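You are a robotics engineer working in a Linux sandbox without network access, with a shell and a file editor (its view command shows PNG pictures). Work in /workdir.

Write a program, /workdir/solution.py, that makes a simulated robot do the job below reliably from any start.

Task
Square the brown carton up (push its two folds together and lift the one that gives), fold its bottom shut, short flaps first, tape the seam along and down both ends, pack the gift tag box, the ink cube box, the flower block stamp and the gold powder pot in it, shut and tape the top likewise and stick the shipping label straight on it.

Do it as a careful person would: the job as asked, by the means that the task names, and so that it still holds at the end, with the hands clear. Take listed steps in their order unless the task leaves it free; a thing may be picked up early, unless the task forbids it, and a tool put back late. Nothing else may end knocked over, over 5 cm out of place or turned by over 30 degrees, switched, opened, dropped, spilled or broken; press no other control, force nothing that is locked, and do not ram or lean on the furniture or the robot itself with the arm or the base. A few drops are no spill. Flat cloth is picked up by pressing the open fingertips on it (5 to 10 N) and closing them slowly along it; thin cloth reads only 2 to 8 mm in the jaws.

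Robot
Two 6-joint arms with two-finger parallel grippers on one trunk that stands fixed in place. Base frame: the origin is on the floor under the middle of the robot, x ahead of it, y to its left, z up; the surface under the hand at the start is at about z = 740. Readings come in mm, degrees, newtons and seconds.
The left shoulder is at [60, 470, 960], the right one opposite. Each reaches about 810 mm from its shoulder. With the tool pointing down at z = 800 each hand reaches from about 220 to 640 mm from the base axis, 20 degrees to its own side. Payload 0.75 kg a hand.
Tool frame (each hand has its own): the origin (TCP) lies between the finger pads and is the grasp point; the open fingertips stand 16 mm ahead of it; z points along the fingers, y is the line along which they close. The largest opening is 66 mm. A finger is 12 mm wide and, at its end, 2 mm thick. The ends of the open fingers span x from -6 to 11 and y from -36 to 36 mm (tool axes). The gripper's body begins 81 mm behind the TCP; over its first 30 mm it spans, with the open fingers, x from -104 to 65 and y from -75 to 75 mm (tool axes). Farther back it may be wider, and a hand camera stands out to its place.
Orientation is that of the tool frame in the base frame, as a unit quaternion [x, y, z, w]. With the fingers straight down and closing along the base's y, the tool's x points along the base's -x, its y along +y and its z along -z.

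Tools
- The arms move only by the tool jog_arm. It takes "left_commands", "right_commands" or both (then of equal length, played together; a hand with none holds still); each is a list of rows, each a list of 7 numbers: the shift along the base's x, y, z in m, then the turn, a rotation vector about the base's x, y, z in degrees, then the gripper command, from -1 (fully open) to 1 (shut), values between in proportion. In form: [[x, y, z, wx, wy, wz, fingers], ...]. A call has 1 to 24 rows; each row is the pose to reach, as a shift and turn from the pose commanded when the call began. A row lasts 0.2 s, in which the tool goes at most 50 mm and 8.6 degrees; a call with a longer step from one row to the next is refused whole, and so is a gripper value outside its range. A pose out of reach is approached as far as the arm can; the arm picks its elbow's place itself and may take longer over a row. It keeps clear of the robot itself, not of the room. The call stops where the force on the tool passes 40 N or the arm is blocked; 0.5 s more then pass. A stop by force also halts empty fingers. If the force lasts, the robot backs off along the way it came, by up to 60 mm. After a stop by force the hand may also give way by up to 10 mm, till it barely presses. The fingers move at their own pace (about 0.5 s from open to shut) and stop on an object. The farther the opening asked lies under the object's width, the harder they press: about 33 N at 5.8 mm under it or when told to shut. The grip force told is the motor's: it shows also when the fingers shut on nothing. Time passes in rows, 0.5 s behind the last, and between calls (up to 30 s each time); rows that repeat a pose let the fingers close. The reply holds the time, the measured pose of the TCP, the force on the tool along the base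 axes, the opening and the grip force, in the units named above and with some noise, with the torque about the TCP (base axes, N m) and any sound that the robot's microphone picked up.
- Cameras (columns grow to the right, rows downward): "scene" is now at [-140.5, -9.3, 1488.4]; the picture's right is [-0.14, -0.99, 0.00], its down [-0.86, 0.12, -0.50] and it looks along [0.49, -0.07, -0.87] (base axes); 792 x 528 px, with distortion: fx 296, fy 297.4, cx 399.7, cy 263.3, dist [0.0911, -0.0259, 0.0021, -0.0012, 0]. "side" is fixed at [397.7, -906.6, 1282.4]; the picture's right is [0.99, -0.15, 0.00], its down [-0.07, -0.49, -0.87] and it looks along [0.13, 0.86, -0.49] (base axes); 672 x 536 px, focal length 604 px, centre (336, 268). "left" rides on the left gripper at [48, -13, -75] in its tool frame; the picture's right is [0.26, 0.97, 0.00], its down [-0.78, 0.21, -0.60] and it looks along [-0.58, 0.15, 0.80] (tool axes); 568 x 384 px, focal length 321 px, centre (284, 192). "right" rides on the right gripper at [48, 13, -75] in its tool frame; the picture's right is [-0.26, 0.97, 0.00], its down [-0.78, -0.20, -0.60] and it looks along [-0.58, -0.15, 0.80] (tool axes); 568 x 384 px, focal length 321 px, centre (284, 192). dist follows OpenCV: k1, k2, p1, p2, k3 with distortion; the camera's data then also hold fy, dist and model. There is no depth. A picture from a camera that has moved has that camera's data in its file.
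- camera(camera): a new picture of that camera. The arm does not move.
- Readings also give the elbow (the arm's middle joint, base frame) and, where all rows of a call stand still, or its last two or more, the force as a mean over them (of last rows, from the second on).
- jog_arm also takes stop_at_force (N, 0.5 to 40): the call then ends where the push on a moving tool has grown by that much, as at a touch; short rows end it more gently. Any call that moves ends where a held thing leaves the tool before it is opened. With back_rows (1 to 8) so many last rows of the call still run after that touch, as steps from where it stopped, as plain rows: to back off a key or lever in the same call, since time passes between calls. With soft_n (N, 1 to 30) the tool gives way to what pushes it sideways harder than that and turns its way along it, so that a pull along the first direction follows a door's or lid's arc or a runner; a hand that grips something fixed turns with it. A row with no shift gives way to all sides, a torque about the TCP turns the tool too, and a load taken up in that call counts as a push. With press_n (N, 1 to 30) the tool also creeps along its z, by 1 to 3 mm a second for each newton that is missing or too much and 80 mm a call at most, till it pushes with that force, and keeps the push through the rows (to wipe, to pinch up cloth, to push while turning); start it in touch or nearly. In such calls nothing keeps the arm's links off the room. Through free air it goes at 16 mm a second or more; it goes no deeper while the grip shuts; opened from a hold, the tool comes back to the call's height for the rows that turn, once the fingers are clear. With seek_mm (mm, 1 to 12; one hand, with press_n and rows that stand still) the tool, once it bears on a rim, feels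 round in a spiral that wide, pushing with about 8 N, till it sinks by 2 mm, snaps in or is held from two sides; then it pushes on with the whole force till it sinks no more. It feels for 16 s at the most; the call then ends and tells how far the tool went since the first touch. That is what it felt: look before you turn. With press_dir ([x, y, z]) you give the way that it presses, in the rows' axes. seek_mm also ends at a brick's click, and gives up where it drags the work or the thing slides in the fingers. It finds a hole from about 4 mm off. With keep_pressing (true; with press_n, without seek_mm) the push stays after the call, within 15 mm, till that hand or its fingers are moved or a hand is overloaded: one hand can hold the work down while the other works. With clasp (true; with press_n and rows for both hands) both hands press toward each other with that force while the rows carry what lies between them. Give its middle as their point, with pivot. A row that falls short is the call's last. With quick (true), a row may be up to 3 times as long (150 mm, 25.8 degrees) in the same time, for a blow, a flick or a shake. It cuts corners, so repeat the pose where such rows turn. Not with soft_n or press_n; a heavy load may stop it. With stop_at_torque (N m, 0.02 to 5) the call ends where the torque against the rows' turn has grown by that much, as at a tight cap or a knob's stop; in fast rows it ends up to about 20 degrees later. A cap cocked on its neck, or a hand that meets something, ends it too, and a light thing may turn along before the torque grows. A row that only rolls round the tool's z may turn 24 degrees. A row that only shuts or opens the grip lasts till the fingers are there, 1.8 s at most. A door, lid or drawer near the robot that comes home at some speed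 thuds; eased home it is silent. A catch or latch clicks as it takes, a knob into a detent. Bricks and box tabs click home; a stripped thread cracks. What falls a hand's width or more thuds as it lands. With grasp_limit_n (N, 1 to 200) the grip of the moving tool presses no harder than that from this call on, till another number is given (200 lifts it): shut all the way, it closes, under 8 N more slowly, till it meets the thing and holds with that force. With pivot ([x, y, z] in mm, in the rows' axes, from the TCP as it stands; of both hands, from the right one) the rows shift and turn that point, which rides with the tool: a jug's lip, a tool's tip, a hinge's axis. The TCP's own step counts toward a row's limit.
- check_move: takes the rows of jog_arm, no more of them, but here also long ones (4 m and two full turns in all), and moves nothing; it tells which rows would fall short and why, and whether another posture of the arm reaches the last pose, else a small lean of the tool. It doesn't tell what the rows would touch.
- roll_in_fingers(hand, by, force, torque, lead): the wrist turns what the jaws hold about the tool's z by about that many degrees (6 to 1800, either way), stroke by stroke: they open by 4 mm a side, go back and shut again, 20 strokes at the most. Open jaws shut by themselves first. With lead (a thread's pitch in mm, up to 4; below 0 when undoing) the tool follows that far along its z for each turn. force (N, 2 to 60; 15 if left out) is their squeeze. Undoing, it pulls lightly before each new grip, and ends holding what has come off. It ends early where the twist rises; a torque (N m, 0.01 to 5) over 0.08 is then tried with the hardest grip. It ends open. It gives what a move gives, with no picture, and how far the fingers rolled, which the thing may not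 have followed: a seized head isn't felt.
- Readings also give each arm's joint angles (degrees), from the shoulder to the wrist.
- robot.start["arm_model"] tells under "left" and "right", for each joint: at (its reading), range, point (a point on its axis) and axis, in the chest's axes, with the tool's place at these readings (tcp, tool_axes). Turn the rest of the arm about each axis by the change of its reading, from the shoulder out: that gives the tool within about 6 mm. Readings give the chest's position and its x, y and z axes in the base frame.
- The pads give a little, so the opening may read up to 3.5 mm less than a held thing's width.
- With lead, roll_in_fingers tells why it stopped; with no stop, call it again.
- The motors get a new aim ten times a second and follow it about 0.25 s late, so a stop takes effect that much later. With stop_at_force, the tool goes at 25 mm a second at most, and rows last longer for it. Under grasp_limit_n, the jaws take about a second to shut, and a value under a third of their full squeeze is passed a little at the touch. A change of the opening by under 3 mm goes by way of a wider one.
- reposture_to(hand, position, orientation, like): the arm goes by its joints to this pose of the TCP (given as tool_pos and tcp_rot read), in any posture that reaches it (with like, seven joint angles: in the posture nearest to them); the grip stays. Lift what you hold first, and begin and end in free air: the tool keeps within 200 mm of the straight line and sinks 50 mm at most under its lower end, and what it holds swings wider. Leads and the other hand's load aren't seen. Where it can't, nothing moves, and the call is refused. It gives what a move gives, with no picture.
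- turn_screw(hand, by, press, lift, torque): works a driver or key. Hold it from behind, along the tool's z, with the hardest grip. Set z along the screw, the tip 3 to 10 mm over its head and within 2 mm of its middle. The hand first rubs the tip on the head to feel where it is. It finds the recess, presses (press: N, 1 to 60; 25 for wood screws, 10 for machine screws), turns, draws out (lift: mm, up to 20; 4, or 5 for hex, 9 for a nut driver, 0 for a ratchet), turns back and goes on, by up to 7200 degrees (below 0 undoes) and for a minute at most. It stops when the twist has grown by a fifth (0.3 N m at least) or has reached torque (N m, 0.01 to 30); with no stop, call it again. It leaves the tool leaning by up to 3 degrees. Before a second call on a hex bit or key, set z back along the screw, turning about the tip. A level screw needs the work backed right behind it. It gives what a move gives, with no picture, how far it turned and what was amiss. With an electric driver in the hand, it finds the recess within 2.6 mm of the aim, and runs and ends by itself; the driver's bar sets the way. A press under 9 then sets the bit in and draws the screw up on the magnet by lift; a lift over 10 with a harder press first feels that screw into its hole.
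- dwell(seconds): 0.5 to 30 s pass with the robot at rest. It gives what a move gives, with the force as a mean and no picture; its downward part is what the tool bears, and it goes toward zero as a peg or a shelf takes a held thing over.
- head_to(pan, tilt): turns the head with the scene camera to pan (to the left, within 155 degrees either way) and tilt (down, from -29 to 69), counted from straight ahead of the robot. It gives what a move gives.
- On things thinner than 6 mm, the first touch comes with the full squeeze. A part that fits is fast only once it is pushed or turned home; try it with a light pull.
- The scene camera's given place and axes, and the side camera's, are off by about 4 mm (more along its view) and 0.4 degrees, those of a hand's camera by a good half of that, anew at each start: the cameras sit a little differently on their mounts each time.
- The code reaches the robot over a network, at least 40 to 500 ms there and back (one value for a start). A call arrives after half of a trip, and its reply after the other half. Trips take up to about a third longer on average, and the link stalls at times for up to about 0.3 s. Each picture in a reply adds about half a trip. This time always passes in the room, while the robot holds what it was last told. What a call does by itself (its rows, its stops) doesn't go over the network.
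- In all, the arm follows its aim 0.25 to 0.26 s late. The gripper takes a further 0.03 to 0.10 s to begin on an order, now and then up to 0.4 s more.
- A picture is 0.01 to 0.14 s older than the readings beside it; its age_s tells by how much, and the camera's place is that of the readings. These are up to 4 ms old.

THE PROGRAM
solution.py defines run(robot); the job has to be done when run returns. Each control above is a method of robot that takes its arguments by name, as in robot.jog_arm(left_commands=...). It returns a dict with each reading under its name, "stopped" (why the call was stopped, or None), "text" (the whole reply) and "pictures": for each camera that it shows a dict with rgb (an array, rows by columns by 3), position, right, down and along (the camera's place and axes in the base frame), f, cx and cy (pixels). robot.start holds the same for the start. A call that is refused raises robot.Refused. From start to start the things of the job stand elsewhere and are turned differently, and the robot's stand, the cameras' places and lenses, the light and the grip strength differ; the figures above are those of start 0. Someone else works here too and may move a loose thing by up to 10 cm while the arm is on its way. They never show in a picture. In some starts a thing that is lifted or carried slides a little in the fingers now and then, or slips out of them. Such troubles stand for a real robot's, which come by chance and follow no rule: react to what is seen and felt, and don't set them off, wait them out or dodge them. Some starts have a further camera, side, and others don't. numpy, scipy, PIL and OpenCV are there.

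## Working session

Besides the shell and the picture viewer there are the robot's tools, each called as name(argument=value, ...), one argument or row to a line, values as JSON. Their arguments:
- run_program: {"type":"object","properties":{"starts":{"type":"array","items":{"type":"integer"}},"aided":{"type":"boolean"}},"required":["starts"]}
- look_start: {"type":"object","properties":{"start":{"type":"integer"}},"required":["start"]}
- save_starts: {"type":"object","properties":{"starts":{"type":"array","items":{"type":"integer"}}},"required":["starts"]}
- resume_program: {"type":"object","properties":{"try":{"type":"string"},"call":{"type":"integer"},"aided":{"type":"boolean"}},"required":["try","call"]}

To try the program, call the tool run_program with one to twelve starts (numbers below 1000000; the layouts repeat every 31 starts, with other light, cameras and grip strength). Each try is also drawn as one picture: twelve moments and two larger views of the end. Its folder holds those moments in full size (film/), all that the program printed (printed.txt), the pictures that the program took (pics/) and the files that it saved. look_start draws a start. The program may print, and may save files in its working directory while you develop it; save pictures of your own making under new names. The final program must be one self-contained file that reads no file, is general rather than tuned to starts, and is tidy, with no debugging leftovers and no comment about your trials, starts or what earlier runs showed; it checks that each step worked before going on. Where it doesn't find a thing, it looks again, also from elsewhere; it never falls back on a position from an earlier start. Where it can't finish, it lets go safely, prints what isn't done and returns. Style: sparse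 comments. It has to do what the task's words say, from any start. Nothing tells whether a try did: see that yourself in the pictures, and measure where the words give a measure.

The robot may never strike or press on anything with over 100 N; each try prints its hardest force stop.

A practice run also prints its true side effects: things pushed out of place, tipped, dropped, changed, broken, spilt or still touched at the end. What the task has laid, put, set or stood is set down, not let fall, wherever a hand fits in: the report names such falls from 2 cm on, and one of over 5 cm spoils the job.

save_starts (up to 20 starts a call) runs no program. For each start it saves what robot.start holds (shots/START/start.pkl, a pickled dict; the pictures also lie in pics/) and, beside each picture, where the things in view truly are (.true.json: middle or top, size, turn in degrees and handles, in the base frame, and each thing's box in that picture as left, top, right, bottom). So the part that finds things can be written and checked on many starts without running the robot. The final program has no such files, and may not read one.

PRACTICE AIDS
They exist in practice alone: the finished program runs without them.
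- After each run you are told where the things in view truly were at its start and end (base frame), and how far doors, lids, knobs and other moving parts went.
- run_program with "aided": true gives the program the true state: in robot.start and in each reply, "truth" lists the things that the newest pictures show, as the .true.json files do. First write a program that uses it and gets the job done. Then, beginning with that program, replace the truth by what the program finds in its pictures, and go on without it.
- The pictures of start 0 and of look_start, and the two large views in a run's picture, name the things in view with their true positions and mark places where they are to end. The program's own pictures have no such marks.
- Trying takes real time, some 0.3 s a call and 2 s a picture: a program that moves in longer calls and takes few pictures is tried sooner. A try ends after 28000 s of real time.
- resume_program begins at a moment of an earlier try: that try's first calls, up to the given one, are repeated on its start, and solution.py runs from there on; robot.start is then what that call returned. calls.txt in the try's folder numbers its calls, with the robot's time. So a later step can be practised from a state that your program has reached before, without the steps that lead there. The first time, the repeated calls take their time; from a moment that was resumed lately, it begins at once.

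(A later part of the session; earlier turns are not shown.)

```bash
cd /workdir; cat src/a_core.py src/b_view.py
```

```text
import copy

import cv2
import numpy as np
from scipy.spatial.distance import cdist
from scipy.spatial.transform import Rotation

TABLE = 740.0
HANDS = ("left", "right")
SIDE = {"left": -1, "right": 1}
OPEN, SHUT = -1.0, 1.0
EX, EY, EZ = np.eye(3)


class Failed(Exception):
    """A step could not be done."""


class Stopped(Failed):
    """The robot ended a move by itself."""


def require(ok, complaint):
    if not ok:
        raise Failed(complaint)


# ---------------------------------------------------------------- geometry

def vec(*v):
    return np.array(v, float)


def unit(v):
    return np.asarray(v, float) / np.linalg.norm(v)


def wrap(a, period=360.0):
    return (a + period / 2) % period - period / 2


def cos(a):
    return np.cos(np.radians(a))


def sin(a):
    return np.sin(np.radians(a))


def heading(v):
    return np.degrees(np.arctan2(v[1], v[0]))


def rx(a):
    c, s = cos(a), sin(a)
    return np.array([[1, 0, 0], [0, c, -s], [0, s, c]])


def ry(a):
    c, s = cos(a), sin(a)
    return np.array([[c, 0, s], [0, 1, 0], [-s, 0, c]])


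def rz(a):
    c, s = cos(a), sin(a)
    return np.array([[c, -s, 0], [s, c, 0], [0, 0, 1]])


def turn(v):
    return cv2.Rodrigues(np.radians(np.asarray(v, float)))[0]


def turn_of(R):
    return Rotation.from_matrix(R).as_rotvec(degrees=True)


def frame(z, y):
    """Tool axes with the fingers along z, closing as nearly as possible along y."""
    z = unit(z)
    y = unit(np.asarray(y, float) - z * np.dot(y, z))
    return np.column_stack([np.cross(y, z), y, z])


FLANGE = np.array([[0, 0, 1.0], [0, 1, 0], [-1, 0, 0]])


def aim(yaw, pitch=90.0, roll=0.0):
    """Tool axes that point towards yaw and down by pitch; at roll 0 the jaws close level."""
    return rz(yaw) @ ry(pitch) @ rx(roll) @ FLANGE


class Pose:
    """A rigid frame."""

    def __init__(self, p, R):
        self.p, self.R = np.asarray(p, float), np.asarray(R, float)

    def __call__(self, *local):
        return np.asarray(local[0] if len(local) == 1 else local, float) @ self.R.T + self.p

    def __matmul__(self, other):
        return Pose(self(other.p), self.R @ other.R)

    def __add__(self, shift):
        return Pose(self.p + shift, self.R)

    def __sub__(self, shift):
        return Pose(self.p - shift, self.R)

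    def inv(self):
        return Pose(-self.p @ self.R, self.R.T)

    def local(self, P):
        return (np.asarray(P, float) - self.p) @ self.R

    def ahead(self, d):
        return Pose(self.p + self.R[:, 2] * d, self.R)

    def turned(self, R, about):
        return Pose(about + R @ (self.p - about), R @ self.R)

    def towards(self, other, t):
        return Pose(self.p + (other.p - self.p) * t, turn(turn_of(other.R @ self.R.T) * t) @ self.R)

    def apart(self, other):
        return np.linalg.norm(other.p - self.p), np.linalg.norm(turn_of(other.R @ self.R.T))

    @property
    def yaw(self):
        return heading(self.R[:, 0])


WORLD = Pose(np.zeros(3), np.eye(3))


def gauss_newton(residual, x, steps=6, robust=None, h=1e-3):
    """Least squares; robust gives a Cauchy scale per residual. Returns x, residuals, covariance."""
    x = np.array(x, float)
    for step in range(steps):
        e = residual(x)
        J = np.stack([(residual(x + d * h) - e) / h for d in np.eye(len(x))], 1)
        w = np.ones(len(e)) if robust is None else 1 / (1 + (e / (robust * (3 if step < steps // 3 else 1))) ** 2)
        H = J.T @ (J * w[:, None]) + 1e-9 * np.eye(len(x))
        x -= np.linalg.solve(H, J.T @ (w * e))
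    return x, residual(x), np.linalg.inv(H)


# ---------------------------------------------------------------- arms

SHOULDER = {"left": vec(60, 470, 960), "right": vec(60, -470, 960)}
UPPER_ARM, FOREARM, HAND = vec(59.55, 0, 300), 300.0, 200.0
Q_LOW, Q_HIGH = vec(-175, -104, 18, -175, -105, -175), vec(175, 70, 178, 175, 126, 175)
SAG = vec(0, 0.16, 0.09, 0.2, 0.4, 0.5)
FLEX = vec(0, 0, 0.02, 0.2, 0.1, 0.1)
FRICTION = vec(0.13, 0.52, 0.5, 0.2, 0.22, 0.3)
LOAD_FRICTION = vec(0, 0.076, 0, 0, 0, 0)
COMPLIANCE = vec(0.34, 0.2, 0.14, 0.7, 0.4, 0.6)
TIP = vec(2.5, 0, 16)
NOTHING = np.zeros(3)


def chain(hand, q):
    """The tool's pose, the joints' axes and a point on each axis."""
    s, base = SIDE[hand], SHOULDER[hand]
    R0 = rz(s * q[0])
    elbow = base + R0 @ ry(q[1]) @ UPPER_ARM
    R2 = R0 @ ry(q[1] + q[2] - 90)
    wrist = elbow + R2[:, 0] * FOREARM
    R3 = R2 @ rx(s * q[3])
    R4 = R3 @ ry(q[4])
    axes = np.array([s * EZ, R0[:, 1], R0[:, 1], s * R2[:, 0], R3[:, 1], s * R4[:, 0]])
    points = np.array([base, base, elbow, wrist, wrist, wrist])
    return Pose(wrist + R4[:, 0] * HAND, R4 @ rx(s * q[5]) @ FLANGE), axes, points


def forward(hand, q):
    return chain(hand, q)[0]


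def postures(hand, pose):
    """Both joint solutions for a pose (wrist bent down, bent up); none if it is too far."""
    s = SIDE[hand]
    w = pose.p - pose.R[:, 2] * HAND - SHOULDER[hand]
    upper, offset = np.linalg.norm(UPPER_ARM), np.degrees(np.arctan2(UPPER_ARM[0], UPPER_ARM[2]))
    c = (w @ w - upper ** 2 - FOREARM ** 2) / (2 * upper * FOREARM)
    if abs(c) > 1:
        return []
    bend = np.degrees(np.arccos(c))
    q1 = heading([w[2], np.hypot(w[0], w[1])]) - heading([upper + FOREARM * c, FOREARM * sin(bend)]) - offset
    q2 = bend + offset
    M = (rz(heading(w)) @ ry(q1 + q2 - 90)).T @ pose.R @ FLANGE.T
    q3, q5 = heading([-M[2, 0], M[1, 0]]), heading([M[0, 2], M[0, 1]])
    q4 = np.degrees(np.arccos(np.clip(M[0, 0], -1, 1)))
    return [vec(s * heading(w), q1, q2, s * wrap(q3 + k), q4 * (-1 if k else 1), s * wrap(q5 + k)) for k in (0, 180)]


def room(q):
    """Degrees left to the nearest joint limit."""
    return min((q - Q_LOW).min(), (Q_HIGH - q).min())


def inverse(hand, pose, near=None):
    found = postures(hand, pose)
    if near is None:
        found = found[:1]
    if not found:
        return None
    q = found[0] if near is None else min(found, key=lambda q: np.abs(q - near).sum())
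    return q if room(q) > 0 else None


def weight_torque(hand, q, load=None):
    """Gravity's torque on each joint; load is (kg, point in the tool frame)."""
    tool, axes, points = chain(hand, q)
    base, elbow, wrist = points[0], points[2], points[3]
    masses = [(0.8, (base + 2 * elbow) / 3, 2), (0.4, 0.6 * elbow + 0.4 * wrist, 3),
              (0.4, 0.2 * elbow + 0.8 * wrist, 4), (0.9, tool(0, 0, -110), 6), (0.15, tool(-80, 0, -100), 6)]
    if load:
        masses.append((load[0], tool(load[1]), 6))
    torque = np.zeros(6)
    for kg, place, joints in masses:
        d = place - points[:joints]
        torque[:joints] += kg * 0.00981 * (d[:, 0] * axes[:joints, 1] - d[:, 1] * axes[:joints, 0])
    return torque


class Arm:
    """One arm's calibration, and the commands that make up for its sag and friction."""

    def __init__(self, hand, reading):
        self.hand = hand
        self.offset = np.zeros(6)
        self.base = self.mount = WORLD
        self.load = self.cargo = self.held = self.hold = None
        self.grip, self.push, self.contact = OPEN, NOTHING, TIP
        self.way = np.zeros(6)
        self.trim = np.zeros(6)
        self.update(reading)
        self.command = self.read
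        self.goal = self.q

    def update(self, reading):
        h = self.hand
        self.read = Pose(reading[h + "_tool_pos"], Rotation.from_quat(reading[h + "_tcp_rot"]).as_matrix())
        self.q_read = np.array(reading[h + "_joint angles"], float)[[0, 1, 3, 4, 5, 6]]
        self.width = reading[h + "_gripper_width"]
        self.force = np.array(reading[h + "_contact_force"], float)

    @property
    def q(self):
        return self.q_read + self.offset + FLEX * weight_torque(self.hand, self.q_read, self.load)

    @property
    def pose(self):
        """Where the tool truly is."""
        fine = forward(self.hand, self.q_read).inv() @ self.read
        return self.place(self.q) @ fine

    @property
    def tip(self):
        return self.pose(TIP)

    @property
    def target(self):
        """Where the tool was last meant to go."""
        return self.place(self.goal)

    def place(self, q):
        return self.base @ forward(self.hand, q)

    def solve(self, pose, near):
        q = inverse(self.hand, self.base.inv() @ pose, near)
        require(q is not None, f"the {self.hand} arm does not reach {np.round(pose.p)}")
        return q

    def motor_angles(self, q, way, push=NOTHING):
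        g = weight_torque(self.hand, q, self.load)
        tool, axes, points = chain(self.hand, q)
        effort = (axes * np.cross(tool(self.contact) - points, push)).sum(1) / 1000
        return (q - self.offset - (SAG + FLEX) * g + way * (FRICTION + LOAD_FRICTION * np.abs(g))
                + COMPLIANCE * effort + self.trim)

    def halted(self):
        """After a stop the robot commands the pose that keeps the arm where it is."""
        self.goal, self.way, self.trim, self.push = self.q, np.zeros(6), np.zeros(6), NOTHING
        self.command = forward(self.hand, self.motor_angles(self.q, self.way))

    def plan(self, track):
        """The command poses and friction directions for a run of (true joint angles, grip, push)."""
        way, before, out = self.way, self.goal, []
        for q, _, push in track:
            way = np.clip(way + (q - before) / 0.08, -1, 1)
            out.append((forward(self.hand, self.motor_angles(q, way, push)), way))
            before = q
        return out


class Rig:
    """The robot in true coordinates."""

    def __init__(self, robot):
        self.robot = robot
        self.arms = {h: Arm(h, robot.start) for h in HANDS}
        self.head = WORLD
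        self.mat = None
        self.things, self.tints = {}, {}

    def __getitem__(self, hand):
        return self.arms[hand]

    def call(self, name, **args):
        reply = getattr(self.robot, name)(**args)
        if "left_tool_pos" in reply:
            for arm in self.arms.values():
                arm.update(reply)
        return reply

    def look(self, name):
        view = View(self.call("camera", camera=name)["pictures"][name], self.tints.get(name))
        view.name, self.tints[name] = name, view.tint
        if name == "scene":
            view.pose = view.pose @ self.head
        else:
            arm = self[name]
            view.on_tool = arm.read.inv() @ view.pose
            view.pose = arm.pose @ view.on_tool @ arm.mount
        return view

    def move(self, *stops, speed=25.0, spin=6.0, hold=1, **options):
        """Straight moves through stops, each {hand: pose or (pose, grip, push)}; mm and degrees a row."""
        hands = [h for h in HANDS if any(h in stop for stop in stops)]
        tracks = {h: [(self[h].goal, self[h].grip, self[h].push)] for h in hands}
        for stop in stops:
            legs, rows = {}, 1
            for h in hands:
                q, grip, push = tracks[h][-1]
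                given = stop[h] if isinstance(stop.get(h), tuple) else (stop.get(h),)
                pose, new_grip, new_push = (given + (None, None))[:3]
                if new_push is None:
                    new_push = push if pose is None else NOTHING
                start = self[h].place(q)
                legs[h] = (start, pose or start, grip if new_grip is None else new_grip, push, new_push)
                far, angle = start.apart(legs[h][1])
                rows = max(rows, far / speed, angle / spin, np.linalg.norm(new_push - push) / 6)
            rows = int(np.ceil(rows - 1e-3))
            for h, (start, end, grip, push, new_push) in legs.items():
                for t in np.arange(1, rows + 1) / rows:
                    q = self[h].solve(start.towards(end, t), tracks[h][-1][0])
                    tracks[h].append((q, grip, push + (new_push - push) * t))
        self.play({h: track[1:] for h, track in tracks.items()}, hold, **options)

    def play(self, tracks, hold, **options):
        """Sends rows of (true joint angles, grip, push)."""
        plans = {h: self[h].plan(track) for h, track in tracks.items()}
        rows, before = [], {h: self[h].command for h in tracks}
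        for i in range(len(next(iter(tracks.values())))):
            steps = [before[h].apart(plans[h][i][0]) for h in tracks]
            parts = int(max(max(far / 49, angle / 8.4) for far, angle in steps)) + 1
            for t in np.arange(1, parts + 1) / parts:
                rows.append({h: (before[h].towards(plans[h][i][0], t), plans[h][i][1], *tracks[h][i]) for h in tracks})
            before = {h: plans[h][i][0] for h in tracks}
        rows += rows[-1:] * hold
        while rows:
            count = 0
            while count < min(24, len(rows)) and all(self[h].command.apart(rows[count][h][0])[1] < 170 for h in tracks):
                count += 1
            batch, rows = rows[:count], rows[count:]
            commands = {}
            for h in tracks:
                origin = self[h].command
                commands[h + "_commands"] = [
                    [*map(float, (row[h][0].p - origin.p) / 1000), *map(float, turn_of(row[h][0].R @ origin.R.T)),
                     float(row[h][3])] for row in batch]
            reply = self.call("jog_arm", **commands, **options)
            for h in tracks:
                arm = self[h]
                arm.command, arm.way, arm.goal, arm.grip, arm.push = batch[-1][h]
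            if reply["stopped"]:
                for arm in self.arms.values():
                    arm.halted()
                raise Stopped(f"a move was stopped: {reply['stopped']}")

    def go(self, hand, *poses, grip=None, push=None, **options):
        self.move(*[{hand: (pose, grip, push)} for pose in poses], **options)

    def jaws(self, hand, grip, rows=3, **options):
        self.move({hand: (None, grip)}, hold=rows, **options)

    def settle(self, *hands, within=2.0, tries=2):
        """In free air, takes out what is left between where the hands are and where they should be."""
        for _ in range(tries):
            off = [h for h in hands if self[h].pose.apart(self[h].target)[0] > within]
            if not off:
                break
            for h in off:
                arm = self[h]
                error = arm.goal - arm.q
                back = (error * arm.way < 0) & (np.abs(error) > 0.15)
                arm.trim = np.clip(arm.trim + 0.7 * error, -2.5, 2.5)
                arm.way = np.where(back, 0.7 * np.sign(error), arm.way)
            self.play({h: [(self[h].goal, self[h].grip, NOTHING)] for h in off}, 1)

    def swing(self, hand, pose, near=None):
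        """Goes by the joints, in free air."""
        arm = self[hand]
        q = arm.solve(pose, near)
        arm.trim, arm.push = np.zeros(6), NOTHING
        way = np.clip(q - arm.q, -1, 1)
        motors = arm.motor_angles(q, way)
        command = forward(hand, motors)
        reply = self.call("reposture_to", hand=hand, position=list(map(float, command.p)),
                          orientation=list(map(float, Rotation.from_matrix(command.R).as_quat())),
                          like=list(map(float, np.insert(motors, 2, 0))))
< truncated lines 414-419 >
def opening(mm):
    """The gripper command for an opening."""
    return float(np.clip(1 - mm / 33.0, -1, 1))


def tip_at(p, R, finger=0):
    """The tool pose that has the middle of the fingertips at p, or the tip of one open finger."""
    return Pose(vec(*p) - R @ (TIP + EY * 34 * finger), R)


# ---------------------------------------------------------------- pictures

MAT_COLOUR = vec(88, 133, 112)


def ramp(x, low, high):
    return np.clip((x - low) / (high - low), 0, 1)


class View:
    """A picture with its camera."""

    def __init__(self, picture, tint=None):
        self.rgb = np.asarray(picture["rgb"])
        u, _, v = np.linalg.svd(np.column_stack([picture["right"], picture["down"], picture["along"]]))
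        self.pose = Pose(picture["position"], u @ v)
        self.focal = vec(picture["f"], picture.get("fy", picture["f"]))
        self.centre = vec(picture["cx"], picture["cy"]) - 0.5
        self.lens = np.array(picture.get("dist", np.zeros(5)), float)
        self.prepare(tint)

    def prepare(self, tint):
        """Evens out the camera's brightness and colour cast; without a tint, by the mat's green."""
        self.smooth = cv2.GaussianBlur(self.rgb.astype(np.float32), (0, 0), 0.7)
        r, g, b = cv2.split(self.smooth)
        mat = (g > 1.2 * r + 3) & (g < 1.9 * r) & (g > b) & (g > 35)
        if tint is None and mat.sum() > 1500:
            tint = MAT_COLOUR / np.median(self.smooth[mat], axis=0)
        self.tint = tint
        if tint is not None:
            self.smooth *= tint.astype(np.float32)
        r, g, b = cv2.split(self.smooth)
        self.green = ramp((g - r) / (g + r + 12), 0.04, 0.14) * (1 - self.colour("teal"))
        self.brown = ramp((r - b) / (r + b + 12), 0.03, 0.12)

    def colour(self, name):
        """How much each pixel has a colour, from 0 to 1."""
        if name.startswith("not "):
            return 1 - self.colour(name[4:])
        if " or " in name:
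            return np.maximum(*map(self.colour, name.split(" or ", 1)))
        r, g, b = cv2.split(self.smooth + 6)
        most, least = np.maximum(np.maximum(r, g), b), np.minimum(np.minimum(r, g), b)
        return {"green": lambda: self.green, "brown": lambda: self.brown,
                "white": lambda: ramp(least, 105, 140) * ramp(least / most, 0.72, 0.84),
                "dark": lambda: 1 - ramp(most, 85, 135), "light": lambda: ramp(most, 115, 160),
                "teal": lambda: ramp(g / r, 1.12, 1.3) * np.maximum(ramp(b / g, 0.87, 0.93), ramp(g / r, 1.7, 2)),
                "purple": lambda: ramp(np.minimum(r, b) / g, 1.02, 1.12),
                "orange": lambda: ramp(r / b, 2.0, 2.6) * ramp(r, 50, 80)}[name]()

    def project(self, P):
        q = self.pose.local(P)
        depth = np.maximum(q[..., 2], 1e-3)
        x, y = np.clip(q[..., 0] / depth, -1.8, 1.8), np.clip(q[..., 1] / depth, -1.8, 1.8)
        k1, k2, p1, p2, k3 = self.lens
        r = x * x + y * y
        gain = 1 + r * (k1 + r * (k2 + r * k3))
        bent = [x * gain + 2 * p1 * x * y + p2 * (r + 2 * x * x), y * gain + p1 * (r + 2 * y * y) + 2 * p2 * x * y]
        return np.stack(bent, -1) * self.focal + self.centre

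    def local_rays(self, uv):
        uv = np.asarray(uv, float)
        if not uv.size:
            return np.zeros((0, 3))
        flat = cv2.undistortPoints(((uv - self.centre) / self.focal).reshape(-1, 1, 2), np.eye(3), self.lens)
        return np.concatenate([flat.reshape(uv.shape), np.ones(uv.shape[:-1] + (1,))], -1)

    def hit(self, uv, z):
        """Where the pixels' rays meet the height z."""
        d = self.local_rays(uv) @ self.pose.R.T
        return self.pose.p + d * ((z - self.pose.p[2]) / d[..., 2])[..., None]

    def sample(self, image, P):
        """The image's values at a 2-D array of points; NaN outside."""
        uv = self.project(P).astype(np.float32)
        return cv2.remap(image, uv[..., 0], uv[..., 1], cv2.INTER_LINEAR, borderValue=(np.nan,) * 3)


def grid(plane, xs, ys):
    X, Y = np.meshgrid(xs, ys, indexing="ij")
    return plane(np.stack([X, Y, np.zeros_like(X)], -1))


def blobs(mask, least):
    """The pixel lists (row, column) of the mask's regions, largest first."""
    count, labels, stats, _ = cv2.connectedComponentsWithStats(mask.astype(np.uint8), connectivity=4)
    order = sorted(range(1, count), key=lambda i: -stats[i, cv2.CC_STAT_AREA])
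    return [np.argwhere(labels == i) for i in order if stats[i, cv2.CC_STAT_AREA] >= least]


def disc(size):
    return cv2.getStructuringElement(cv2.MORPH_ELLIPSE, (size, size))


# ---------------------------------------------------------------- calibration on the cutting mat

MAT = vec(180, 220)


def mat_marks(kind):
    """Points on the mat's rim or grid lines, and the lines' normals."""
    points, normals = [], []
    for axis in (0, 1):
        across, along = np.eye(3)[axis], np.eye(3)[1 - axis]
        if kind == "rim":
            places, step = (-MAT[axis], MAT[axis]), 4.0
        else:
            pitch = 50 if kind == "heavy" else 10
            places, step = [c for c in range(10 - int(MAT[axis]), int(MAT[axis]), 10) if c % pitch == 0], 10.0
        for c in places:
            for t in np.arange(15 - MAT[1 - axis], MAT[1 - axis] - 14, step):
                points.append(across * c + along * t)
                normals.append(across * (np.sign(c) if kind == "rim" else 1))
    return np.array(points), np.array(normals)


MAT_MARKS = {kind: mat_marks(kind) for kind in ("rim", "heavy", "thin")}


def find_marks(view, kind, reach):
    """With the view's pose in the mat's frame: rays to the marks found, their lines and pixels per mm."""
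    P, N = MAT_MARKS[kind]
    uv = view.project(P)
    seen = (view.pose.local(P)[:, 2] > 30) & (uv > -40).all(1) & (uv < np.add(view.rgb.shape[1::-1], 40)).all(1)
    if not seen.any():
        return np.zeros((0, 3)), np.zeros((0, 3)), np.zeros((0, 3)), np.zeros(0)
    P, N = P[seen], N[seen]
    T = np.cross(N, EZ)
    half, step = max(3, round(3 * view.pose.p[2] / view.focal[0])), 0.5 if reach > 5 else 0.25
    t, k = np.arange(-reach - half, reach + half + 0.01, step), int(half / step)
    X = P[:, None] + N[:, None] * t[None, :, None]
    green = view.sample(view.green - view.brown, X)
    if kind == "rim":
        total = np.cumsum(np.nan_to_num(green), 1)
        score = (2 * total[:, k:-k] - total[:, :-2 * k] - total[:, 2 * k:]) / (2 * k)
        found = score.max(1) > 0.62
        slope = np.nan_to_num(np.gradient(view.sample(view.smooth[..., 0] - view.smooth[..., 1], X), axis=1))
        weight = np.clip(slope[:, k:-k], 0, None) ** 2
    else:
        light = np.log(1 + sum(view.sample(view.smooth[..., 1], X + T[:, None] * s) for s in (-2.5, 0, 2.5)))
        score = np.nan_to_num(light[:, k:-k] - np.maximum(light[:, :-2 * k], light[:, 2 * k:]), nan=-1)
        score[~((green[:, :-2 * k] > 0.3) & (green[:, 2 * k:] > 0.3))] = -1
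        found = score.max(1) > (0.12 if kind == "heavy" else 0.035)
        weight = np.clip(score - 0.5 * score.max(1, keepdims=True), 0, None)
    weight = weight * (np.abs(np.arange(score.shape[1]) - score.argmax(1)[:, None]) <= 0.7 * k)
    Q = P + N * ((weight * t[k:-k]).sum(1) / (weight.sum(1) + 1e-9))[:, None]
    uv = view.project(Q)
    a, b = view.project(Q + T) - uv, view.project(Q + N) - uv
    scale = np.abs(a[:, 0] * b[:, 1] - a[:, 1] * b[:, 0]) / (np.linalg.norm(a, axis=1) + 1e-9)
    if kind == "thin":
        found &= scale > 0.6
    return view.local_rays(uv[found]), P[found], N[found], scale[found]


def mark_errors(camera, marks):
    rays, P, N, scale = marks
    d = rays @ camera.R.T
    return ((camera.p - d * (camera.p[2] / d[:, 2])[:, None] - P) * N).sum(1) * scale


def nudge(x):
    return Pose(x[:3], turn(x[3:6]))


def regrid(view):
    """Moves a view by whole cells of the mat's fine grid to where the rim and the heavy lines agree best."""
    def support(pose):
        moved = copy.copy(view)
        moved.pose = pose
        return sum((np.abs(mark_errors(pose, find_marks(moved, kind, 4))) < 1).sum() for kind in ("rim", "heavy"))

    for axis in (EX, EY):
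        view.pose = max((view.pose + axis * d for d in (0, 10, -10, 20, -20, 30, -30)), key=support)


def align(view, stages):
    """Moves a view, in the mat's frame, onto the mat's marks, coarse to fine. Returns those that fit."""
    start, x = view.pose, np.zeros(6)
    for kinds, tolerance, (mm, degrees) in stages:
        marks = [np.concatenate(part) for part in zip(*[find_marks(view, *kind) for kind in kinds])]
        if len(marks[0]) < 30:
            return None
        x, e, _ = gauss_newton(lambda x: np.r_[mark_errors(start @ nudge(x), marks), x[:3] / mm, x[3:] / degrees],
                               x, 8, np.r_[np.full(len(marks[0]), tolerance), np.full(6, 1e3)])
        view.pose = start @ nudge(x)
    good = np.abs(e[:-6]) < 0.6
    return [part[good] for part in marks] if good.sum() >= 100 and np.median(np.abs(e[:-6])) < 0.25 else None


SCENE_STAGES = [([("rim", 25)], 3, (1, 0.2)), ([("rim", 10)], 1, (2, 0.3)), ([("rim", 5)], 0.5, (8, 0.8))]
HAND_STAGES = [([("rim", 35)], 4, (0.7, 0.2)), ([("rim", 12)], 1.5, (0.7, 0.2)),
               ([("rim", 8), ("heavy", 8)], 1.5, (10, 3)), ([("rim", 5), ("heavy", 5)], 1.5, (10, 3)),
               ([("rim", 3), ("thin", 3)], 0.5, (30, 10)), ([("rim", 3), ("thin", 2)], 0.5, (30, 10))]


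def register(view, mat):
    """The mat's marks in a picture, and the camera's pose in the mat's frame."""
    view = copy.copy(view)
    view.pose = mat.inv() @ view.pose
    if view.name == "scene":
        return align(view, SCENE_STAGES), view.pose
    align(view, HAND_STAGES[:-1])
    regrid(view)
    return align(view, HAND_STAGES[-3:]), view.pose


def find_mat(view):
    """The mat's frame: the place where a green rectangle of its size has the best rim."""
    xs, ys = np.arange(100, 850, 4.0), np.arange(-500, 600, 4.0)
    green = np.nan_to_num(view.sample(view.green - view.brown, grid(Pose(EZ * TABLE, np.eye(3)), xs, ys)))
    X, Y = np.meshgrid(np.arange(-260, 261, 4.0), np.arange(-280, 281, 4.0), indexing="ij")
    best = (0, None)
    for yaw in np.arange(-12, 12.1, 1.5):
        out = np.maximum(np.abs(X * cos(yaw) + Y * sin(yaw)) - MAT[0], np.abs(Y * cos(yaw) - X * sin(yaw)) - MAT[1])
        kernel = (-np.sign(out) * (np.abs(out) < 16)).astype(np.float32)
        score = cv2.filter2D(green, -1, kernel / np.abs(kernel).sum(), borderType=cv2.BORDER_CONSTANT)
        i, j = np.unravel_index(score.argmax(), score.shape)
        if score[i, j] > best[0]:
            best = (score[i, j], Pose((xs[i], ys[j], TABLE), rz(yaw)))
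    return best[1] if best[0] > 0.2 else None


class Calibration:
    """The mat's place, each arm's joint offsets, base and camera, and the head, fitted to all pictures at once."""

    SPREAD = np.r_[10, 10, 1.5, np.tile(np.repeat([1.5, 1.5, 2.2, 0.35, 2, 0.25], 3), 2), 3, 3, 5, [0.3] * 3]

    def __init__(self, rig, scene, mat):
        self.rig, self.scene, self.mat = rig, scene.pose, mat
        self.shots, self.x = [], np.zeros(len(self.SPREAD))

    def add(self, view):
        marks, camera = register(view, self.rig.mat)
        if marks is None:
            return False
        _, _, covariance = gauss_newton(lambda x: mark_errors(camera @ nudge(x), marks) / 0.5, np.zeros(6), 1)
        floor = np.diag(np.r_[[0.4] * 3, [0.09] * 3] ** 2) * (0.04 if view.name == "scene" else 1)
        shot = {"name": view.name, "camera": camera, "weight": np.linalg.cholesky(np.linalg.inv(covariance + floor)).T}
        if view.name != "scene":
            arm = self.rig[view.name]
            shot["q"] = arm.q - arm.offset
            shot["on_tool"] = forward(view.name, arm.q_read).inv() @ arm.read @ view.on_tool
        self.shots.append(shot)
        self.fit()
        return True

    def unpack(self, x):
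        arms = {h: (offset, WORLD.turned(turn(base[3:]), SHOULDER[h]) + base[:3], nudge(mount))
                for h, (offset, base, mount) in zip(HANDS, x[3:-6].reshape(2, 3, 6))}
        return Pose(self.mat.p + vec(x[0], x[1], 0), rz(x[2]) @ self.mat.R), arms, nudge(x[-6:])

    def errors(self, x):
        mat, arms, head = self.unpack(x)
        out = []
        for shot in self.shots:
            name = shot["name"]
            if name == "scene":
                camera = self.scene @ head
            else:
                offset, base, mount = arms[name]
                camera = base @ forward(name, shot["q"] + offset) @ shot["on_tool"] @ mount
            miss = (mat @ shot["camera"]).inv() @ camera
            out.append(shot["weight"] @ np.r_[miss.p, np.degrees(cv2.Rodrigues(miss.R)[0].ravel())])
        return np.array(out)

    def fit(self):
        robust = np.r_[np.full(6 * len(self.shots), 3.0), np.full(len(self.x), 1e3)]
        self.x = gauss_newton(lambda x: np.r_[self.errors(x).ravel(), x / self.SPREAD], self.x, 3, robust)[0]
        self.rig.mat, arms, self.rig.head = self.unpack(self.x)
        for h in HANDS:
            self.rig[h].offset, self.rig[h].base, self.rig[h].mount = arms[h]

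    def count(self, name):
        fits = np.linalg.norm(self.errors(self.x), axis=1) < 8
        return sum(ok and shot["name"] == name for ok, shot in zip(fits, self.shots))


def rest_pose(hand):
    return Pose((330, -SIDE[hand] * 520, 1060), aim(0))


def survey_pose(hand, spot, yaw, pitch, roll, distance):
    """The tool pose whose camera sees spot between the fingers; angles as for the right hand."""
    s = SIDE[hand]
    R = aim(s * yaw, pitch, s * roll)
    return Pose(spot - R @ (unit([-0.4, -0.1 * s, 0.9]) * distance + vec(48, 13 * s, -75)), R)


SURVEY = [((-130, -170), 20, 95, 0, 330), ((-130, -170), 50, 80, 100, 300), ((130, -170), 30, 80, -90, 310),
          ((-110, 150), 65, 55, 150, 330), ((130, -170), 80, 30, 160, 300), ((-130, -170), 100, 55, 80, 280),
          ((-130, -170), 0, 60, -110, 290), ((130, 150), 45, 60, 0, 380), ((130, -170), 40, 75, 20, 300),
          ((-130, -170), 60, 60, -150, 300)]


def calibrate(rig):
    rig.move({h: rest_pose(h) for h in HANDS}, speed=45)
    for pan, tilt in ((2, 50), (-10, 45), (15, 55)):
        rig.call("head_to", pan=pan, tilt=tilt)
        scene = rig.look("scene")
        rig.mat = find_mat(scene)
        if rig.mat is not None:
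            fit = Calibration(rig, scene, rig.mat)
            if fit.add(scene):
                break
    else:
        raise Failed("the cutting mat was not found")
    for hand in HANDS:
        for (x, y), *angles in SURVEY:
            pose = survey_pose(hand, rig.mat(x, SIDE[hand] * y, 0), *angles)
            if fit.count(hand) < 7 and inverse(hand, rig[hand].base.inv() @ pose) is not None:
                rig.swing(hand, pose)
                fit.add(rig.look(hand))
        rig.swing(hand, rest_pose(hand))
        if fit.count(hand) < 3:
            raise Failed(f"the {hand} arm could not be calibrated")
    return fit
```

```bash
cd /workdir; sed -n 410,420p src/a_core.py; cat src/c_space.py src/d_match.py src/e_carton.py
```

```text
        command = forward(hand, motors)
        reply = self.call("reposture_to", hand=hand, position=list(map(float, command.p)),
                          orientation=list(map(float, Rotation.from_matrix(command.R).as_quat())),
                          like=list(map(float, np.insert(motors, 2, 0))))
        arm.command, arm.goal, arm.way = command, q, way
        if reply["stopped"]:
            arm.halted()
            raise Stopped(f"a move was stopped: {reply['stopped']}")


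def opening(mm):
# ---------------------------------------------------------------- keeping clear

def block(pose, low, high):
    """A box given by two corners in a frame, as (frame of its middle, half sizes)."""
    low, high = vec(*low), vec(*high)
    return Pose(pose((low + high) / 2), pose.R), np.abs(high - low) / 2


def hand_balls(hand, width, cargo):
    """Balls (x, y, z, radius) in the tool frame that cover the cargo, the fingers and then the hand's body."""
    balls = [] if cargo is None else list(cargo)
    for z in (13, 4, -8, -22, -38, -55, -72):
        radius = min(2.5 + (16 - z) * 0.16, 12)
        spread = min(6 + (16 - z) * 0.3, 27) - radius
        balls += [(1.5 + a * spread, b * (width / 2 + radius - 1), z, radius) for a in (-1, 1) for b in (-1, 1)]
    balls += [(x, y, -97, 16) for x in (-8, 10) for y in np.linspace(-61, 61, 7)]
    s = SIDE[hand]
    balls += [(52, 13 * s, -92, 15), (32, 13 * s, -100, 10), (-10, 0, -135, 29), (-5, 0, -168, 29), (0, 0, -200, 33),
              (-55, 0, -138, 17), (-88, -6, -126, 26), (-88, 6, -126, 26)]
    return np.array(balls, float)


BODY = 22


def arm_balls(arm, q, local):
    tool, _, points = chain(arm.hand, q)
    forearm = points[3] + np.linspace(0.12, 1, 9)[:, None] * (points[2] - points[3])
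    return arm.base(np.r_[tool(local[:, :3]), forearm]), np.r_[local[:, 3], 38, 40, 38, np.full(6, 30.0)]


def obstacles(rig, without):
    """(name, frame, half sizes) of each block of the room and of the things."""
    return [(name, *part) for name, thing in rig.things.items() if name not in without
            for part in (thing if isinstance(thing, list) else thing.blocks())]


class Space:
    """What one arm has to keep clear of; its fingers and cargo may meet what is named in touching."""

    def __init__(self, rig, hand, without=(), touching=(), other=True, width=66, cargo=None):
        self.hand, self.arm = hand, rig[hand]
        self.local = hand_balls(hand, width, self.arm.cargo if cargo is None else cargo)
        self.names, frames, halves = zip(*obstacles(rig, without))
        self.axes, self.middles = np.array([f.R for f in frames]), np.array([f.p @ f.R for f in frames])
        self.halves = np.array(halves)
        self.allowed = np.outer(np.isin(self.names, touching), np.arange(len(self.local) + 9) < len(self.local) - BODY)
        mate = rig[HANDS[hand == "left"]]
        self.other = arm_balls(mate, mate.q, hand_balls(mate.hand, mate.width, mate.cargo)) if other else None

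    def gaps(self, q):
        """The distance to each block and to the other arm."""
        centres, radii = arm_balls(self.arm, q, self.local)
        out = np.abs(centres @ self.axes - self.middles[:, None]) - self.halves[:, None]
        gaps = np.linalg.norm(np.maximum(out, 0), axis=2) + np.minimum(out.max(2), 0) - radii
        gaps = np.where(self.allowed, 999, gaps).min(1)
        if self.other is None:
            return gaps
        return np.r_[gaps, (cdist(centres, self.other[0]) - radii[:, None] - self.other[1]).min()]

    def detour(self, q, other, rng):
        """Random joint angles near q: with the hand drawn back and up, or some joints on their way to other."""
        if rng.random() < 0.4:
            return q + ((other - q) * rng.random(6) + rng.normal(vec(0, -12, -8, 0, 0, 0), 14)) * rng.uniform(0.2, 1)
        pose = forward(self.hand, q)
        shift = (-pose.R[:, 2] * rng.uniform(0, 90) + EZ * rng.uniform(0, 90) + rng.normal(0, 20, 3)
                 + unit(SHOULDER[self.hand] - pose.p) * rng.uniform(0, 70))
        via = inverse(self.hand, pose + shift * rng.uniform(0.3, 1), q)
        if via is not None and rng.random() < 0.4:
            via[3:] += (other - via)[3:] * rng.random(3)
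        return via

    def route(self, start, goal, margin=25.0):
        """Joint angles to pass through; the margin shrinks near ends that are themselves close to something."""
        ends = [(q, self.gaps(q)) for q in (start, goal)]

        def free(a, b):
            way = joint_line(a, b, 14)
            for q in way[np.argsort(-np.arange(len(way)) * 0.618 % 1)]:
                need = np.min([g - 2 + 0.15 * np.abs((q - e) * LEVER).sum() for e, g in ends], axis=0)
                if (self.gaps(q) < np.minimum(need, margin)).any():
                    return False
            return True

        if free(start, goal):
            return [goal]
        rng = np.random.default_rng(0)
        trees = [[[start]], [[goal]]]
        for attempt in range(1500):
            if attempt % 300 == 299:
                margin = max(margin * 0.7, 8)
            side = int(len(trees[0]) > len(trees[1])) if rng.random() < 0.7 else rng.integers(2)
            path = trees[side][rng.integers(len(trees[side]))]
            via = self.detour(path[-1], (goal, start)[side], rng)
            if via is None or abs(via[4]) < 12 or room(via) < 3 or not free(path[-1], via):
                continue
            trees[side].append(path + [via])
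            for mate in sorted(trees[1 - side], key=lambda p: len(p) + rng.random())[:4] + trees[1 - side][-2:]:
                if free(via, mate[-1]):
                    whole = path + [via] + mate[::-1]
                    whole = whole[::-1] if side else whole
                    short = [start]
                    while len(whole) > 1:
                        whole = whole[next(i for i in range(len(whole) - 1, 0, -1)
                                           if i == 1 or free(whole[0], whole[i])):]
                        short.append(whole[0])
                    return short[1:]
        raise Failed(f"no free way for the {self.hand} arm")


LEVER = vec(7, 6, 5, 2, 3, 1)


def joint_line(a, b, step):
    """Joint angles from a to b; where the wrist passes through straight, the other joints wait."""
    corners = [a, b]
    if a[4] * b[4] < 0:
        middle = a + (b - a) * a[4] / (a[4] - b[4])
        corners[1:1] = [middle + np.eye(6)[4] * 11 * np.sign(end[4]) for end in (a, b)]
    out = []
    for a, b in zip(corners, corners[1:]):
        count = int(max(np.abs((b - a) * LEVER).sum() / step, np.abs(b - a).max() / 8)) + 1
        out += [a + (b - a) * t for t in np.arange(1, count + 1) / count]
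    return np.array(out)


def follow(hand, q, poses):
    """The joint angles along straight moves through poses, and the least room to limits and wrist flips."""
    track, least = [q], room(q)
    for a, b in zip(poses, poses[1:]):
        far, angle = a.apart(b)
        count = int(max(far / 20, angle / 8)) + 1
        for t in np.arange(1, count + 1) / count:
            q = inverse(hand, a.towards(b, t), track[-1])
            if q is None:
                return track, -1
            least = min(least, room(q), 35 - np.abs(q - track[-1]).max(), abs(q[4]) + 2)
            track.append(q)
    return track, least


def runs(arm, poses):
    """The ways in which an arm can follow poses."""
    poses = [arm.base.inv() @ pose for pose in poses]
    found = (follow(arm.hand, q, poses) for q in postures(arm.hand, poses[0]))
    return (run for run in found if run[1] > 1)


def posture_for(rig, hand, poses):
    """The posture in which to begin a run of poses, or None; of the roomy ones, the nearest."""
    rated = [(min(least, 15) - np.abs(track[0] - rig[hand].q).sum() / 50, track[0]) for track, least in runs(rig[hand], poses)]
    return max(rated, key=lambda r: r[0])[1] if rated else None


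def travel(rig, hand, *poses, grip=None, margin=25.0):
    """Goes through free air to the first pose, in a posture that suits the poses after it."""
    arm = rig[hand]
    goal = posture_for(rig, hand, poses)
    require(goal is not None, f"the {hand} arm does not reach {np.round(poses[0].p)}")
    grip = arm.grip if grip is None else grip
    route = [arm.goal] + Space(rig, hand, width=max(arm.width, 33 * (1 - grip))).route(arm.goal, goal, margin)
    arm.trim = np.zeros(6)
    rig.play({hand: [(q, grip, NOTHING) for a, b in zip(route, route[1:]) for q in joint_line(a, b, 55)]}, 1)
    if np.abs(arm.q - goal).max() > 20:
        rig.swing(hand, poses[0], goal)


def park(rig, *hands):
    for hand in hands:
        if rig[hand].target.apart(rest_pose(hand))[0] > 5:
            travel(rig, hand, rest_pose(hand))


# ---------------------------------------------------------------- choosing among ways

def ease(rig, hand, poses, load=None, strain=12.9, clear=12.0, without=("carton",), touching=("table",), **held):
    """How easily an arm runs through poses: 1 with room to spare, below 0 not at all."""
    best, space = -1, None
    for track, least in runs(rig[hand], poses):
        space = space or Space(rig, hand, without, touching, False, **held)
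        track = track[::2] + track[-1:]
        gap = min(space.gaps(q).min() for q in track)
        torque = max(abs(weight_torque(hand, q, load)[1]) for q in track)
        best = max(best, min(least / 12, (gap + 3) / (clear + 3), (strain - torque) / 1.2))
        if best >= 1:
            break
    return best


def choose(options, rate, purpose):
    """The first option whose ratings all reach 1, else the one whose worst rating is best."""
    best, chosen = 0, None
    for option in options:
        least = 1
        for rating in rate(option):
            least = min(least, rating)
            if least <= best:
                break
        else:
            best, chosen = least, option
            if best == 1:
                break
    require(chosen is not None, f"there is no room {purpose}")
    return chosen


def spots(x, y, z, yaws, reach=130, step=20):
    """Level frames round a favourite place; the nearer ones and the first yaws come first."""
    offsets = np.arange(-(reach // step), reach // step + 1) * step
    ranked = sorted((np.hypot(a, b) + 2 * abs(yaw - yaws[0]), a, b, yaw) for a in offsets for b in offsets
                    for yaw in yaws if np.hypot(a, b) <= reach)
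    return [Pose((x + a, y + b, z), rz(yaw)) for _, a, b, yaw in ranked]


def footprints(rig, *without):
    """Points round the foot of all that stands on the table."""
    return np.concatenate([pose(rectangle(*half[:2], 0, 12)[:, 0])
                           for _, pose, half in obstacles(rig, ("table", "carton") + without)])


def floor_gap(points, pose, half):
    """How far a level rectangle keeps from the points."""
    out = np.abs(pose.local(points)[..., :2]) - half
    return (np.linalg.norm(np.maximum(out, 0), axis=-1) + np.minimum(out.max(-1), 0)).min(-1)


def overhang(rig, pose, half):
    """How far a level rectangle sticks out over the mat's near rim."""
    return -MAT[0] - rig.mat.local(pose(rectangle(*half, 0)[:, 0]))[:, 0].min()


# ---------------------------------------------------------------- fitting wire models to pictures

DIRECTIONS = 12


def wire(*corners, step=9.0):
    """Short pieces of line along a run of corners, as pairs of points."""
    pieces = []
    for a, b in zip(np.array(corners, float), np.array(corners[1:], float)):
        count = max(1, round(np.linalg.norm(b - a) / step))
        middles = a + (b - a) * ((np.arange(count) + 0.5) / count)[:, None]
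        pieces.append(np.stack([middles, middles + unit(b - a)], 1))
    return np.concatenate(pieces)


def rectangle(x, y, z, step=9.0):
    return wire((-x, -y, z), (x, -y, z), (x, y, z), (-x, y, z), (-x, -y, z), step=step)


def circle(x, y, z, radius):
    return wire(*[(x + radius * cos(a), y + radius * sin(a), z) for a in range(0, 361, 15)], step=99)


def hidden(P, eye, blocks):
    """Whether a block stands between the points and the eye."""
    out = np.zeros(P.shape[:-1], bool)
    for pose, half in blocks:
        start = pose.local(P)
        ray = pose.local(eye) - start + 1e-6
        ray /= np.linalg.norm(ray, axis=-1, keepdims=True)
        a, b = (half - 1.5 - start) / ray, (1.5 - half - start) / ray
        out |= np.maximum(np.minimum(a, b).max(-1), 5) < np.maximum(a, b).min(-1)
    return out


class Edges:
    """How far each pixel round a place is from an edge of each direction; NaN where an arm is in the way."""

    def __init__(self, view, middle, radius, near):
        self.view = view
        depth = max(view.pose.local(middle)[2], 60)
        self.zoom = 2 if view.focal[0] / depth < 0.7 else 1
        span = radius * view.focal[0] / depth * 1.3
        size = np.array(view.rgb.shape[1::-1])
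        self.corner = np.clip(view.project(middle) - span, 0, size - 16).astype(int)
        (x0, y0), (x1, y1) = self.corner, np.clip(view.project(middle) + span, self.corner + 16, size).astype(int)

        def part(image):
            return cv2.resize(image[y0:y1, x0:x1].astype(np.float32), None, fx=self.zoom, fy=self.zoom,
                              interpolation=cv2.INTER_CUBIC)

        colour = np.clip(part(view.smooth), 0, None)
        light = cv2.GaussianBlur(np.log(colour + 80), (0, 0), 1.1)
        dx, dy = (cv2.Sobel(light, -1, *order) * self.zoom * 180 for order in ((1, 0), (0, 1)))
        edge = cv2.Canny(dx.astype(np.int16), dy.astype(np.int16), 22, 33, L2gradient=True) > 0
        strong = np.hypot(dx, dy).max(2) > 60
        angle = np.degrees(np.arctan2(2 * (dx * dy).sum(2), (dx * dx - dy * dy).sum(2))) / 2
        grey = (colour.max(2) < 95) & (colour.max(2) < 1.22 * colour.min(2) + 3)
        arm = cv2.morphologyEx(grey.astype(np.uint8), cv2.MORPH_OPEN, disc(3 * self.zoom + 1))
        arm = cv2.dilate(arm, disc(4 * self.zoom + 1)) > 0
        arm &= near != "white"
        if near is not None:
            edge &= cv2.dilate((part(view.colour(near)) > 0.5).astype(np.uint8), disc(2 * self.zoom + 3)) > 0
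        maps = [[cv2.distanceTransform((~(chosen & ~arm & (np.abs(wrap(angle - k * 180 / DIRECTIONS, 180)) < 15)))
                                       .astype(np.uint8), cv2.DIST_L2, 3) for k in range(DIRECTIONS)]
                for chosen in (edge & strong, edge)]
        self.maps = np.where(arm[..., None], np.nan, np.moveaxis(maps, 0, -1))
        self.maps[:, [0, -1]] = self.maps[:, :, [0, -1]] = np.nan

    def pixels(self, P):
        return (self.view.project(P) - self.corner + 0.5) * self.zoom

    def misses(self, pieces, shifts, plane):
        """For each shift of the pieces in a plane, their distances in mm to edges that run as they do."""
        P = pieces[:, 0]
        uv = self.pixels(P)
        run = self.pixels(pieces[:, 1]) - uv
        direction = np.round(np.arctan2(run[:, 0], -run[:, 1]) * DIRECTIONS / np.pi).astype(int) % DIRECTIONS
        slope = np.array([self.pixels(P + 8 * e) - self.pixels(P - 8 * e) for e in plane.T[:2]], np.float32) / 16
        height, width = self.maps.shape[1:3]
        u = np.clip(uv[:, 0].astype(np.float32) + shifts @ slope[..., 0], 0, width - 1).astype(np.int32)
        v = np.clip(uv[:, 1].astype(np.float32) + shifts @ slope[..., 1], 0, height - 1).astype(np.int32)
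        scale = np.maximum(self.view.pose.local(P)[:, 2], 30) / self.view.focal[0] / self.zoom
        return self.maps[direction, v, u] * scale.astype(np.float32)[:, None]


class Part:
    """A piece of a model in one or more shapes, each with its wires' weights and its cost."""

    def __init__(self, shapes, weights=1.0, costs=0.0, blocks=()):
        self.shapes, self.blocks = np.array(shapes), blocks
        self.weights = np.broadcast_to(weights, self.shapes.shape[:2])
        self.costs = np.broadcast_to(costs, len(self.shapes))


def match(edges, pose, parts, reach, swing, plane=WORLD.R):
    """Slides and turns a model in a plane till it lies on the edges.

    Returns its pose, each part's shape, the share of the wires in sight that are matched, and their number."""
    step, start = max(reach / 10, 2.5), pose
    radius = max(np.linalg.norm(part.shapes, axis=-1).max() for part in parts) * 0.7
    while True:
        tolerance = 1.2 * step + 2.2
        offsets = np.arange(-(reach // step), reach // step + 1) * step
        shifts = np.array([(x, y) for x in offsets for y in offsets if np.hypot(x, y) <= reach * 1.15], np.float32)
        turn_step = np.degrees(step / radius) * 1.2
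        best = None
        seen = [[part.weights * ~hidden(part.shapes[:, :, 0], pose.local(e.view.pose.p), part.blocks)
                 for part in parts] for e in edges]
        for angle in np.arange(-(swing // turn_step), swing // turn_step + 1) * turn_step:
            trial = Pose(pose.p, plane @ rz(angle) @ plane.T @ pose.R)
            total = -np.linalg.norm(shifts + (pose.p - start.p) @ plane[:, :2], axis=1) * 0.01
            choices = []
            for i, part in enumerate(parts):
                hits, count = np.zeros((2, len(shifts), len(part.shapes)))
                for e, weights in zip(edges, seen):
                    which = np.nonzero(weights[i])
                    miss = e.misses(trial(part.shapes[which]), shifts, plane)
                    spread = (np.eye(len(part.shapes))[which[0]] * weights[i][which][:, None]).astype(np.float32)
                    near = np.fmax(1 - (miss / tolerance) ** 2, 0)
                    hits += np.maximum(near[..., 0], near[..., 1] * 0.6) @ spread
                    count += (miss[..., 0] >= 0) @ spread
                score = hits - 0.3 * count - part.costs
                total = total + score.max(1)
                choices.append((score.argmax(1), hits, count))
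            k = total.argmax()
            if best is None or total[k] > best[0]:
                best = (total[k], trial + plane[:, :2] @ shifts[k], [c[k] for c, _, _ in choices],
                        sum(h[k, c[k]] for c, h, _ in choices), sum(n[k, c[k]] for c, _, n in choices))
        _, pose, shapes, hits, count = best
        if step < 1:
            return pose, shapes, hits / (count + 1), count
        reach, swing, step = 1.6 * step, 1.6 * turn_step, step / 2.6


def search(view, z, pattern, yaws, near, reach):
    """The best place at height z for a pattern: regions, each with the colour it has or, with "not", lacks."""
    offsets = np.arange(-(reach // 3) - 60, reach // 3 + 61) * 3.0
    points = grid(Pose((near[0], near[1], z), np.eye(3)), offsets, offsets)
    X, Y = np.meshgrid(*[np.arange(-180, 181, 3.0)] * 2, indexing="ij")
    within = np.hypot(*np.meshgrid(offsets, offsets)) <= reach
    maps, best = {}, (-1, None)
    for yaw in yaws:
        score = within * 1.0
        for colour, region in pattern(X * cos(yaw) + Y * sin(yaw), Y * cos(yaw) - X * sin(yaw)):
            if colour not in maps:
                maps[colour] = np.nan_to_num(view.sample(view.colour(colour), points))
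            rim = 60 - np.abs(np.argwhere(region) - 60).max()
            kernel = (region / region.sum())[rim:121 - rim, rim:121 - rim]
            score = score * np.clip(cv2.filter2D(maps[colour], -1, kernel), 0, 1)
        i, j = np.unravel_index(score.argmax(), score.shape)
        if score[i, j] > best[0]:
            best = (score[i, j], Pose(points[i, j], rz(yaw)))
    return best


# ---------------------------------------------------------------- the carton's shape

LENGTH, WIDTH, CARD, FLAP = 105.0, 75.0, 3.5, 75.0
SHORT, LONG = ((1, 0), (-1, 0)), ((0, 1), (0, -1))


def hinge_of(n):
    """Half the box's size along the wall's normal n, the hinge's height and half the flap's width."""
    return (LENGTH, 42.0, WIDTH - 3) if n[0] else (WIDTH, 46.0, LENGTH - 3)


class Carton:
    """The squared carton. Its frame has x along the seam and z towards the end being worked on."""

    def __init__(self, pose, shear):
        self.pose, self.shear, self.locked = pose, shear, False
        self.flaps = {(n, end): 0.0 for n in SHORT + LONG for end in (1, -1)}

    def leanings(self):
        """The carton may lean a little more or less until folded flaps hold it square."""
        out = [copy.copy(self) for _ in range(1 if self.locked else 3)]
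        for box, more in zip(out, (0, -4, 4)):
            box.shear += more
        return out

    @staticmethod
    def hinge(n, angle, end=1):
        """A flap's frame on its hinge: x runs out along the flap, z out of its outer face."""
        half, height, _ = hinge_of(n)
        out, up = vec(*n, 0), EZ * end
        along, normal = up * cos(angle) - out * sin(angle), out * cos(angle) + up * sin(angle)
        return Pose(out * half + up * height, np.column_stack([along, np.cross(normal, along), normal]))

    def flap(self, n, angle):
        return self.pose @ self.hinge(n, angle)

    def plates(self):
        walls = {n: block(self.hinge(n, 0), (-2 * hinge_of(n)[1], -hinge_of(n)[2] - 5, 0),
                          (0, hinge_of(n)[2] + 5, CARD)) for n in SHORT + LONG}
        flaps = {(n, end): block(self.hinge(n, angle, end), (0, -hinge_of(n)[2], 0), (FLAP, hinge_of(n)[2], CARD))
                 for (n, end), angle in self.flaps.items()}
        return {**walls, **flaps}

    def blocks(self):
        return [(self.pose @ pose, half) for pose, half in self.plates().values()]

    def fit(self, views, reach, swing, loose):
        """Fits the pose and, within loose degrees, the flaps at the worked end. Returns the fitted copy."""
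        plates = self.plates()
        x, y, z = LENGTH + CARD - 1, WIDTH + CARD - 1, CARD / 2
        corners = np.concatenate([wire((a, b, -44), (a, b, 44)) for a in (-x, x) for b in (-y, y)])
        skew = np.eye(3) + np.outer(EY, EX) * sin(self.shear)
        parts, angles = [Part([corners @ skew], blocks=plates.values())], {}
        for (n, end), angle in self.flaps.items():
            half = hinge_of(n)[2]
            rim, fold = wire((0, half, z), (FLAP, half, z), (FLAP, -half, z), (0, -half, z)), wire((0, half, z), (0, -half, z))
            off = np.arange(-(loose // 3), loose // 3 + 1) * 3.0 if end > 0 else np.zeros(1)
            angles[n, end] = angle + off
            weights = [np.r_[np.ones(len(rim)), np.full(len(fold), min(1, abs(a) / 40))] for a in angle + off]
            parts.append(Part([self.hinge(n, a, end)(np.r_[rim, fold]) @ skew for a in angle + off], weights,
                              3 * (off / (loose + 1)) ** 2, [b for key, b in plates.items() if key != (n, end)]))
        edges = [Edges(v, self.pose.p, 190 + reach, "brown") for v in views]
        pose, shapes, quality, count = match(edges, self.pose, parts, reach, swing)
        fitted = copy.copy(self)
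        fitted.pose = pose
        fitted.flaps = {key: angles[key][k] for key, k in zip(self.flaps, shapes[1:])}
        return fitted, quality, count
```

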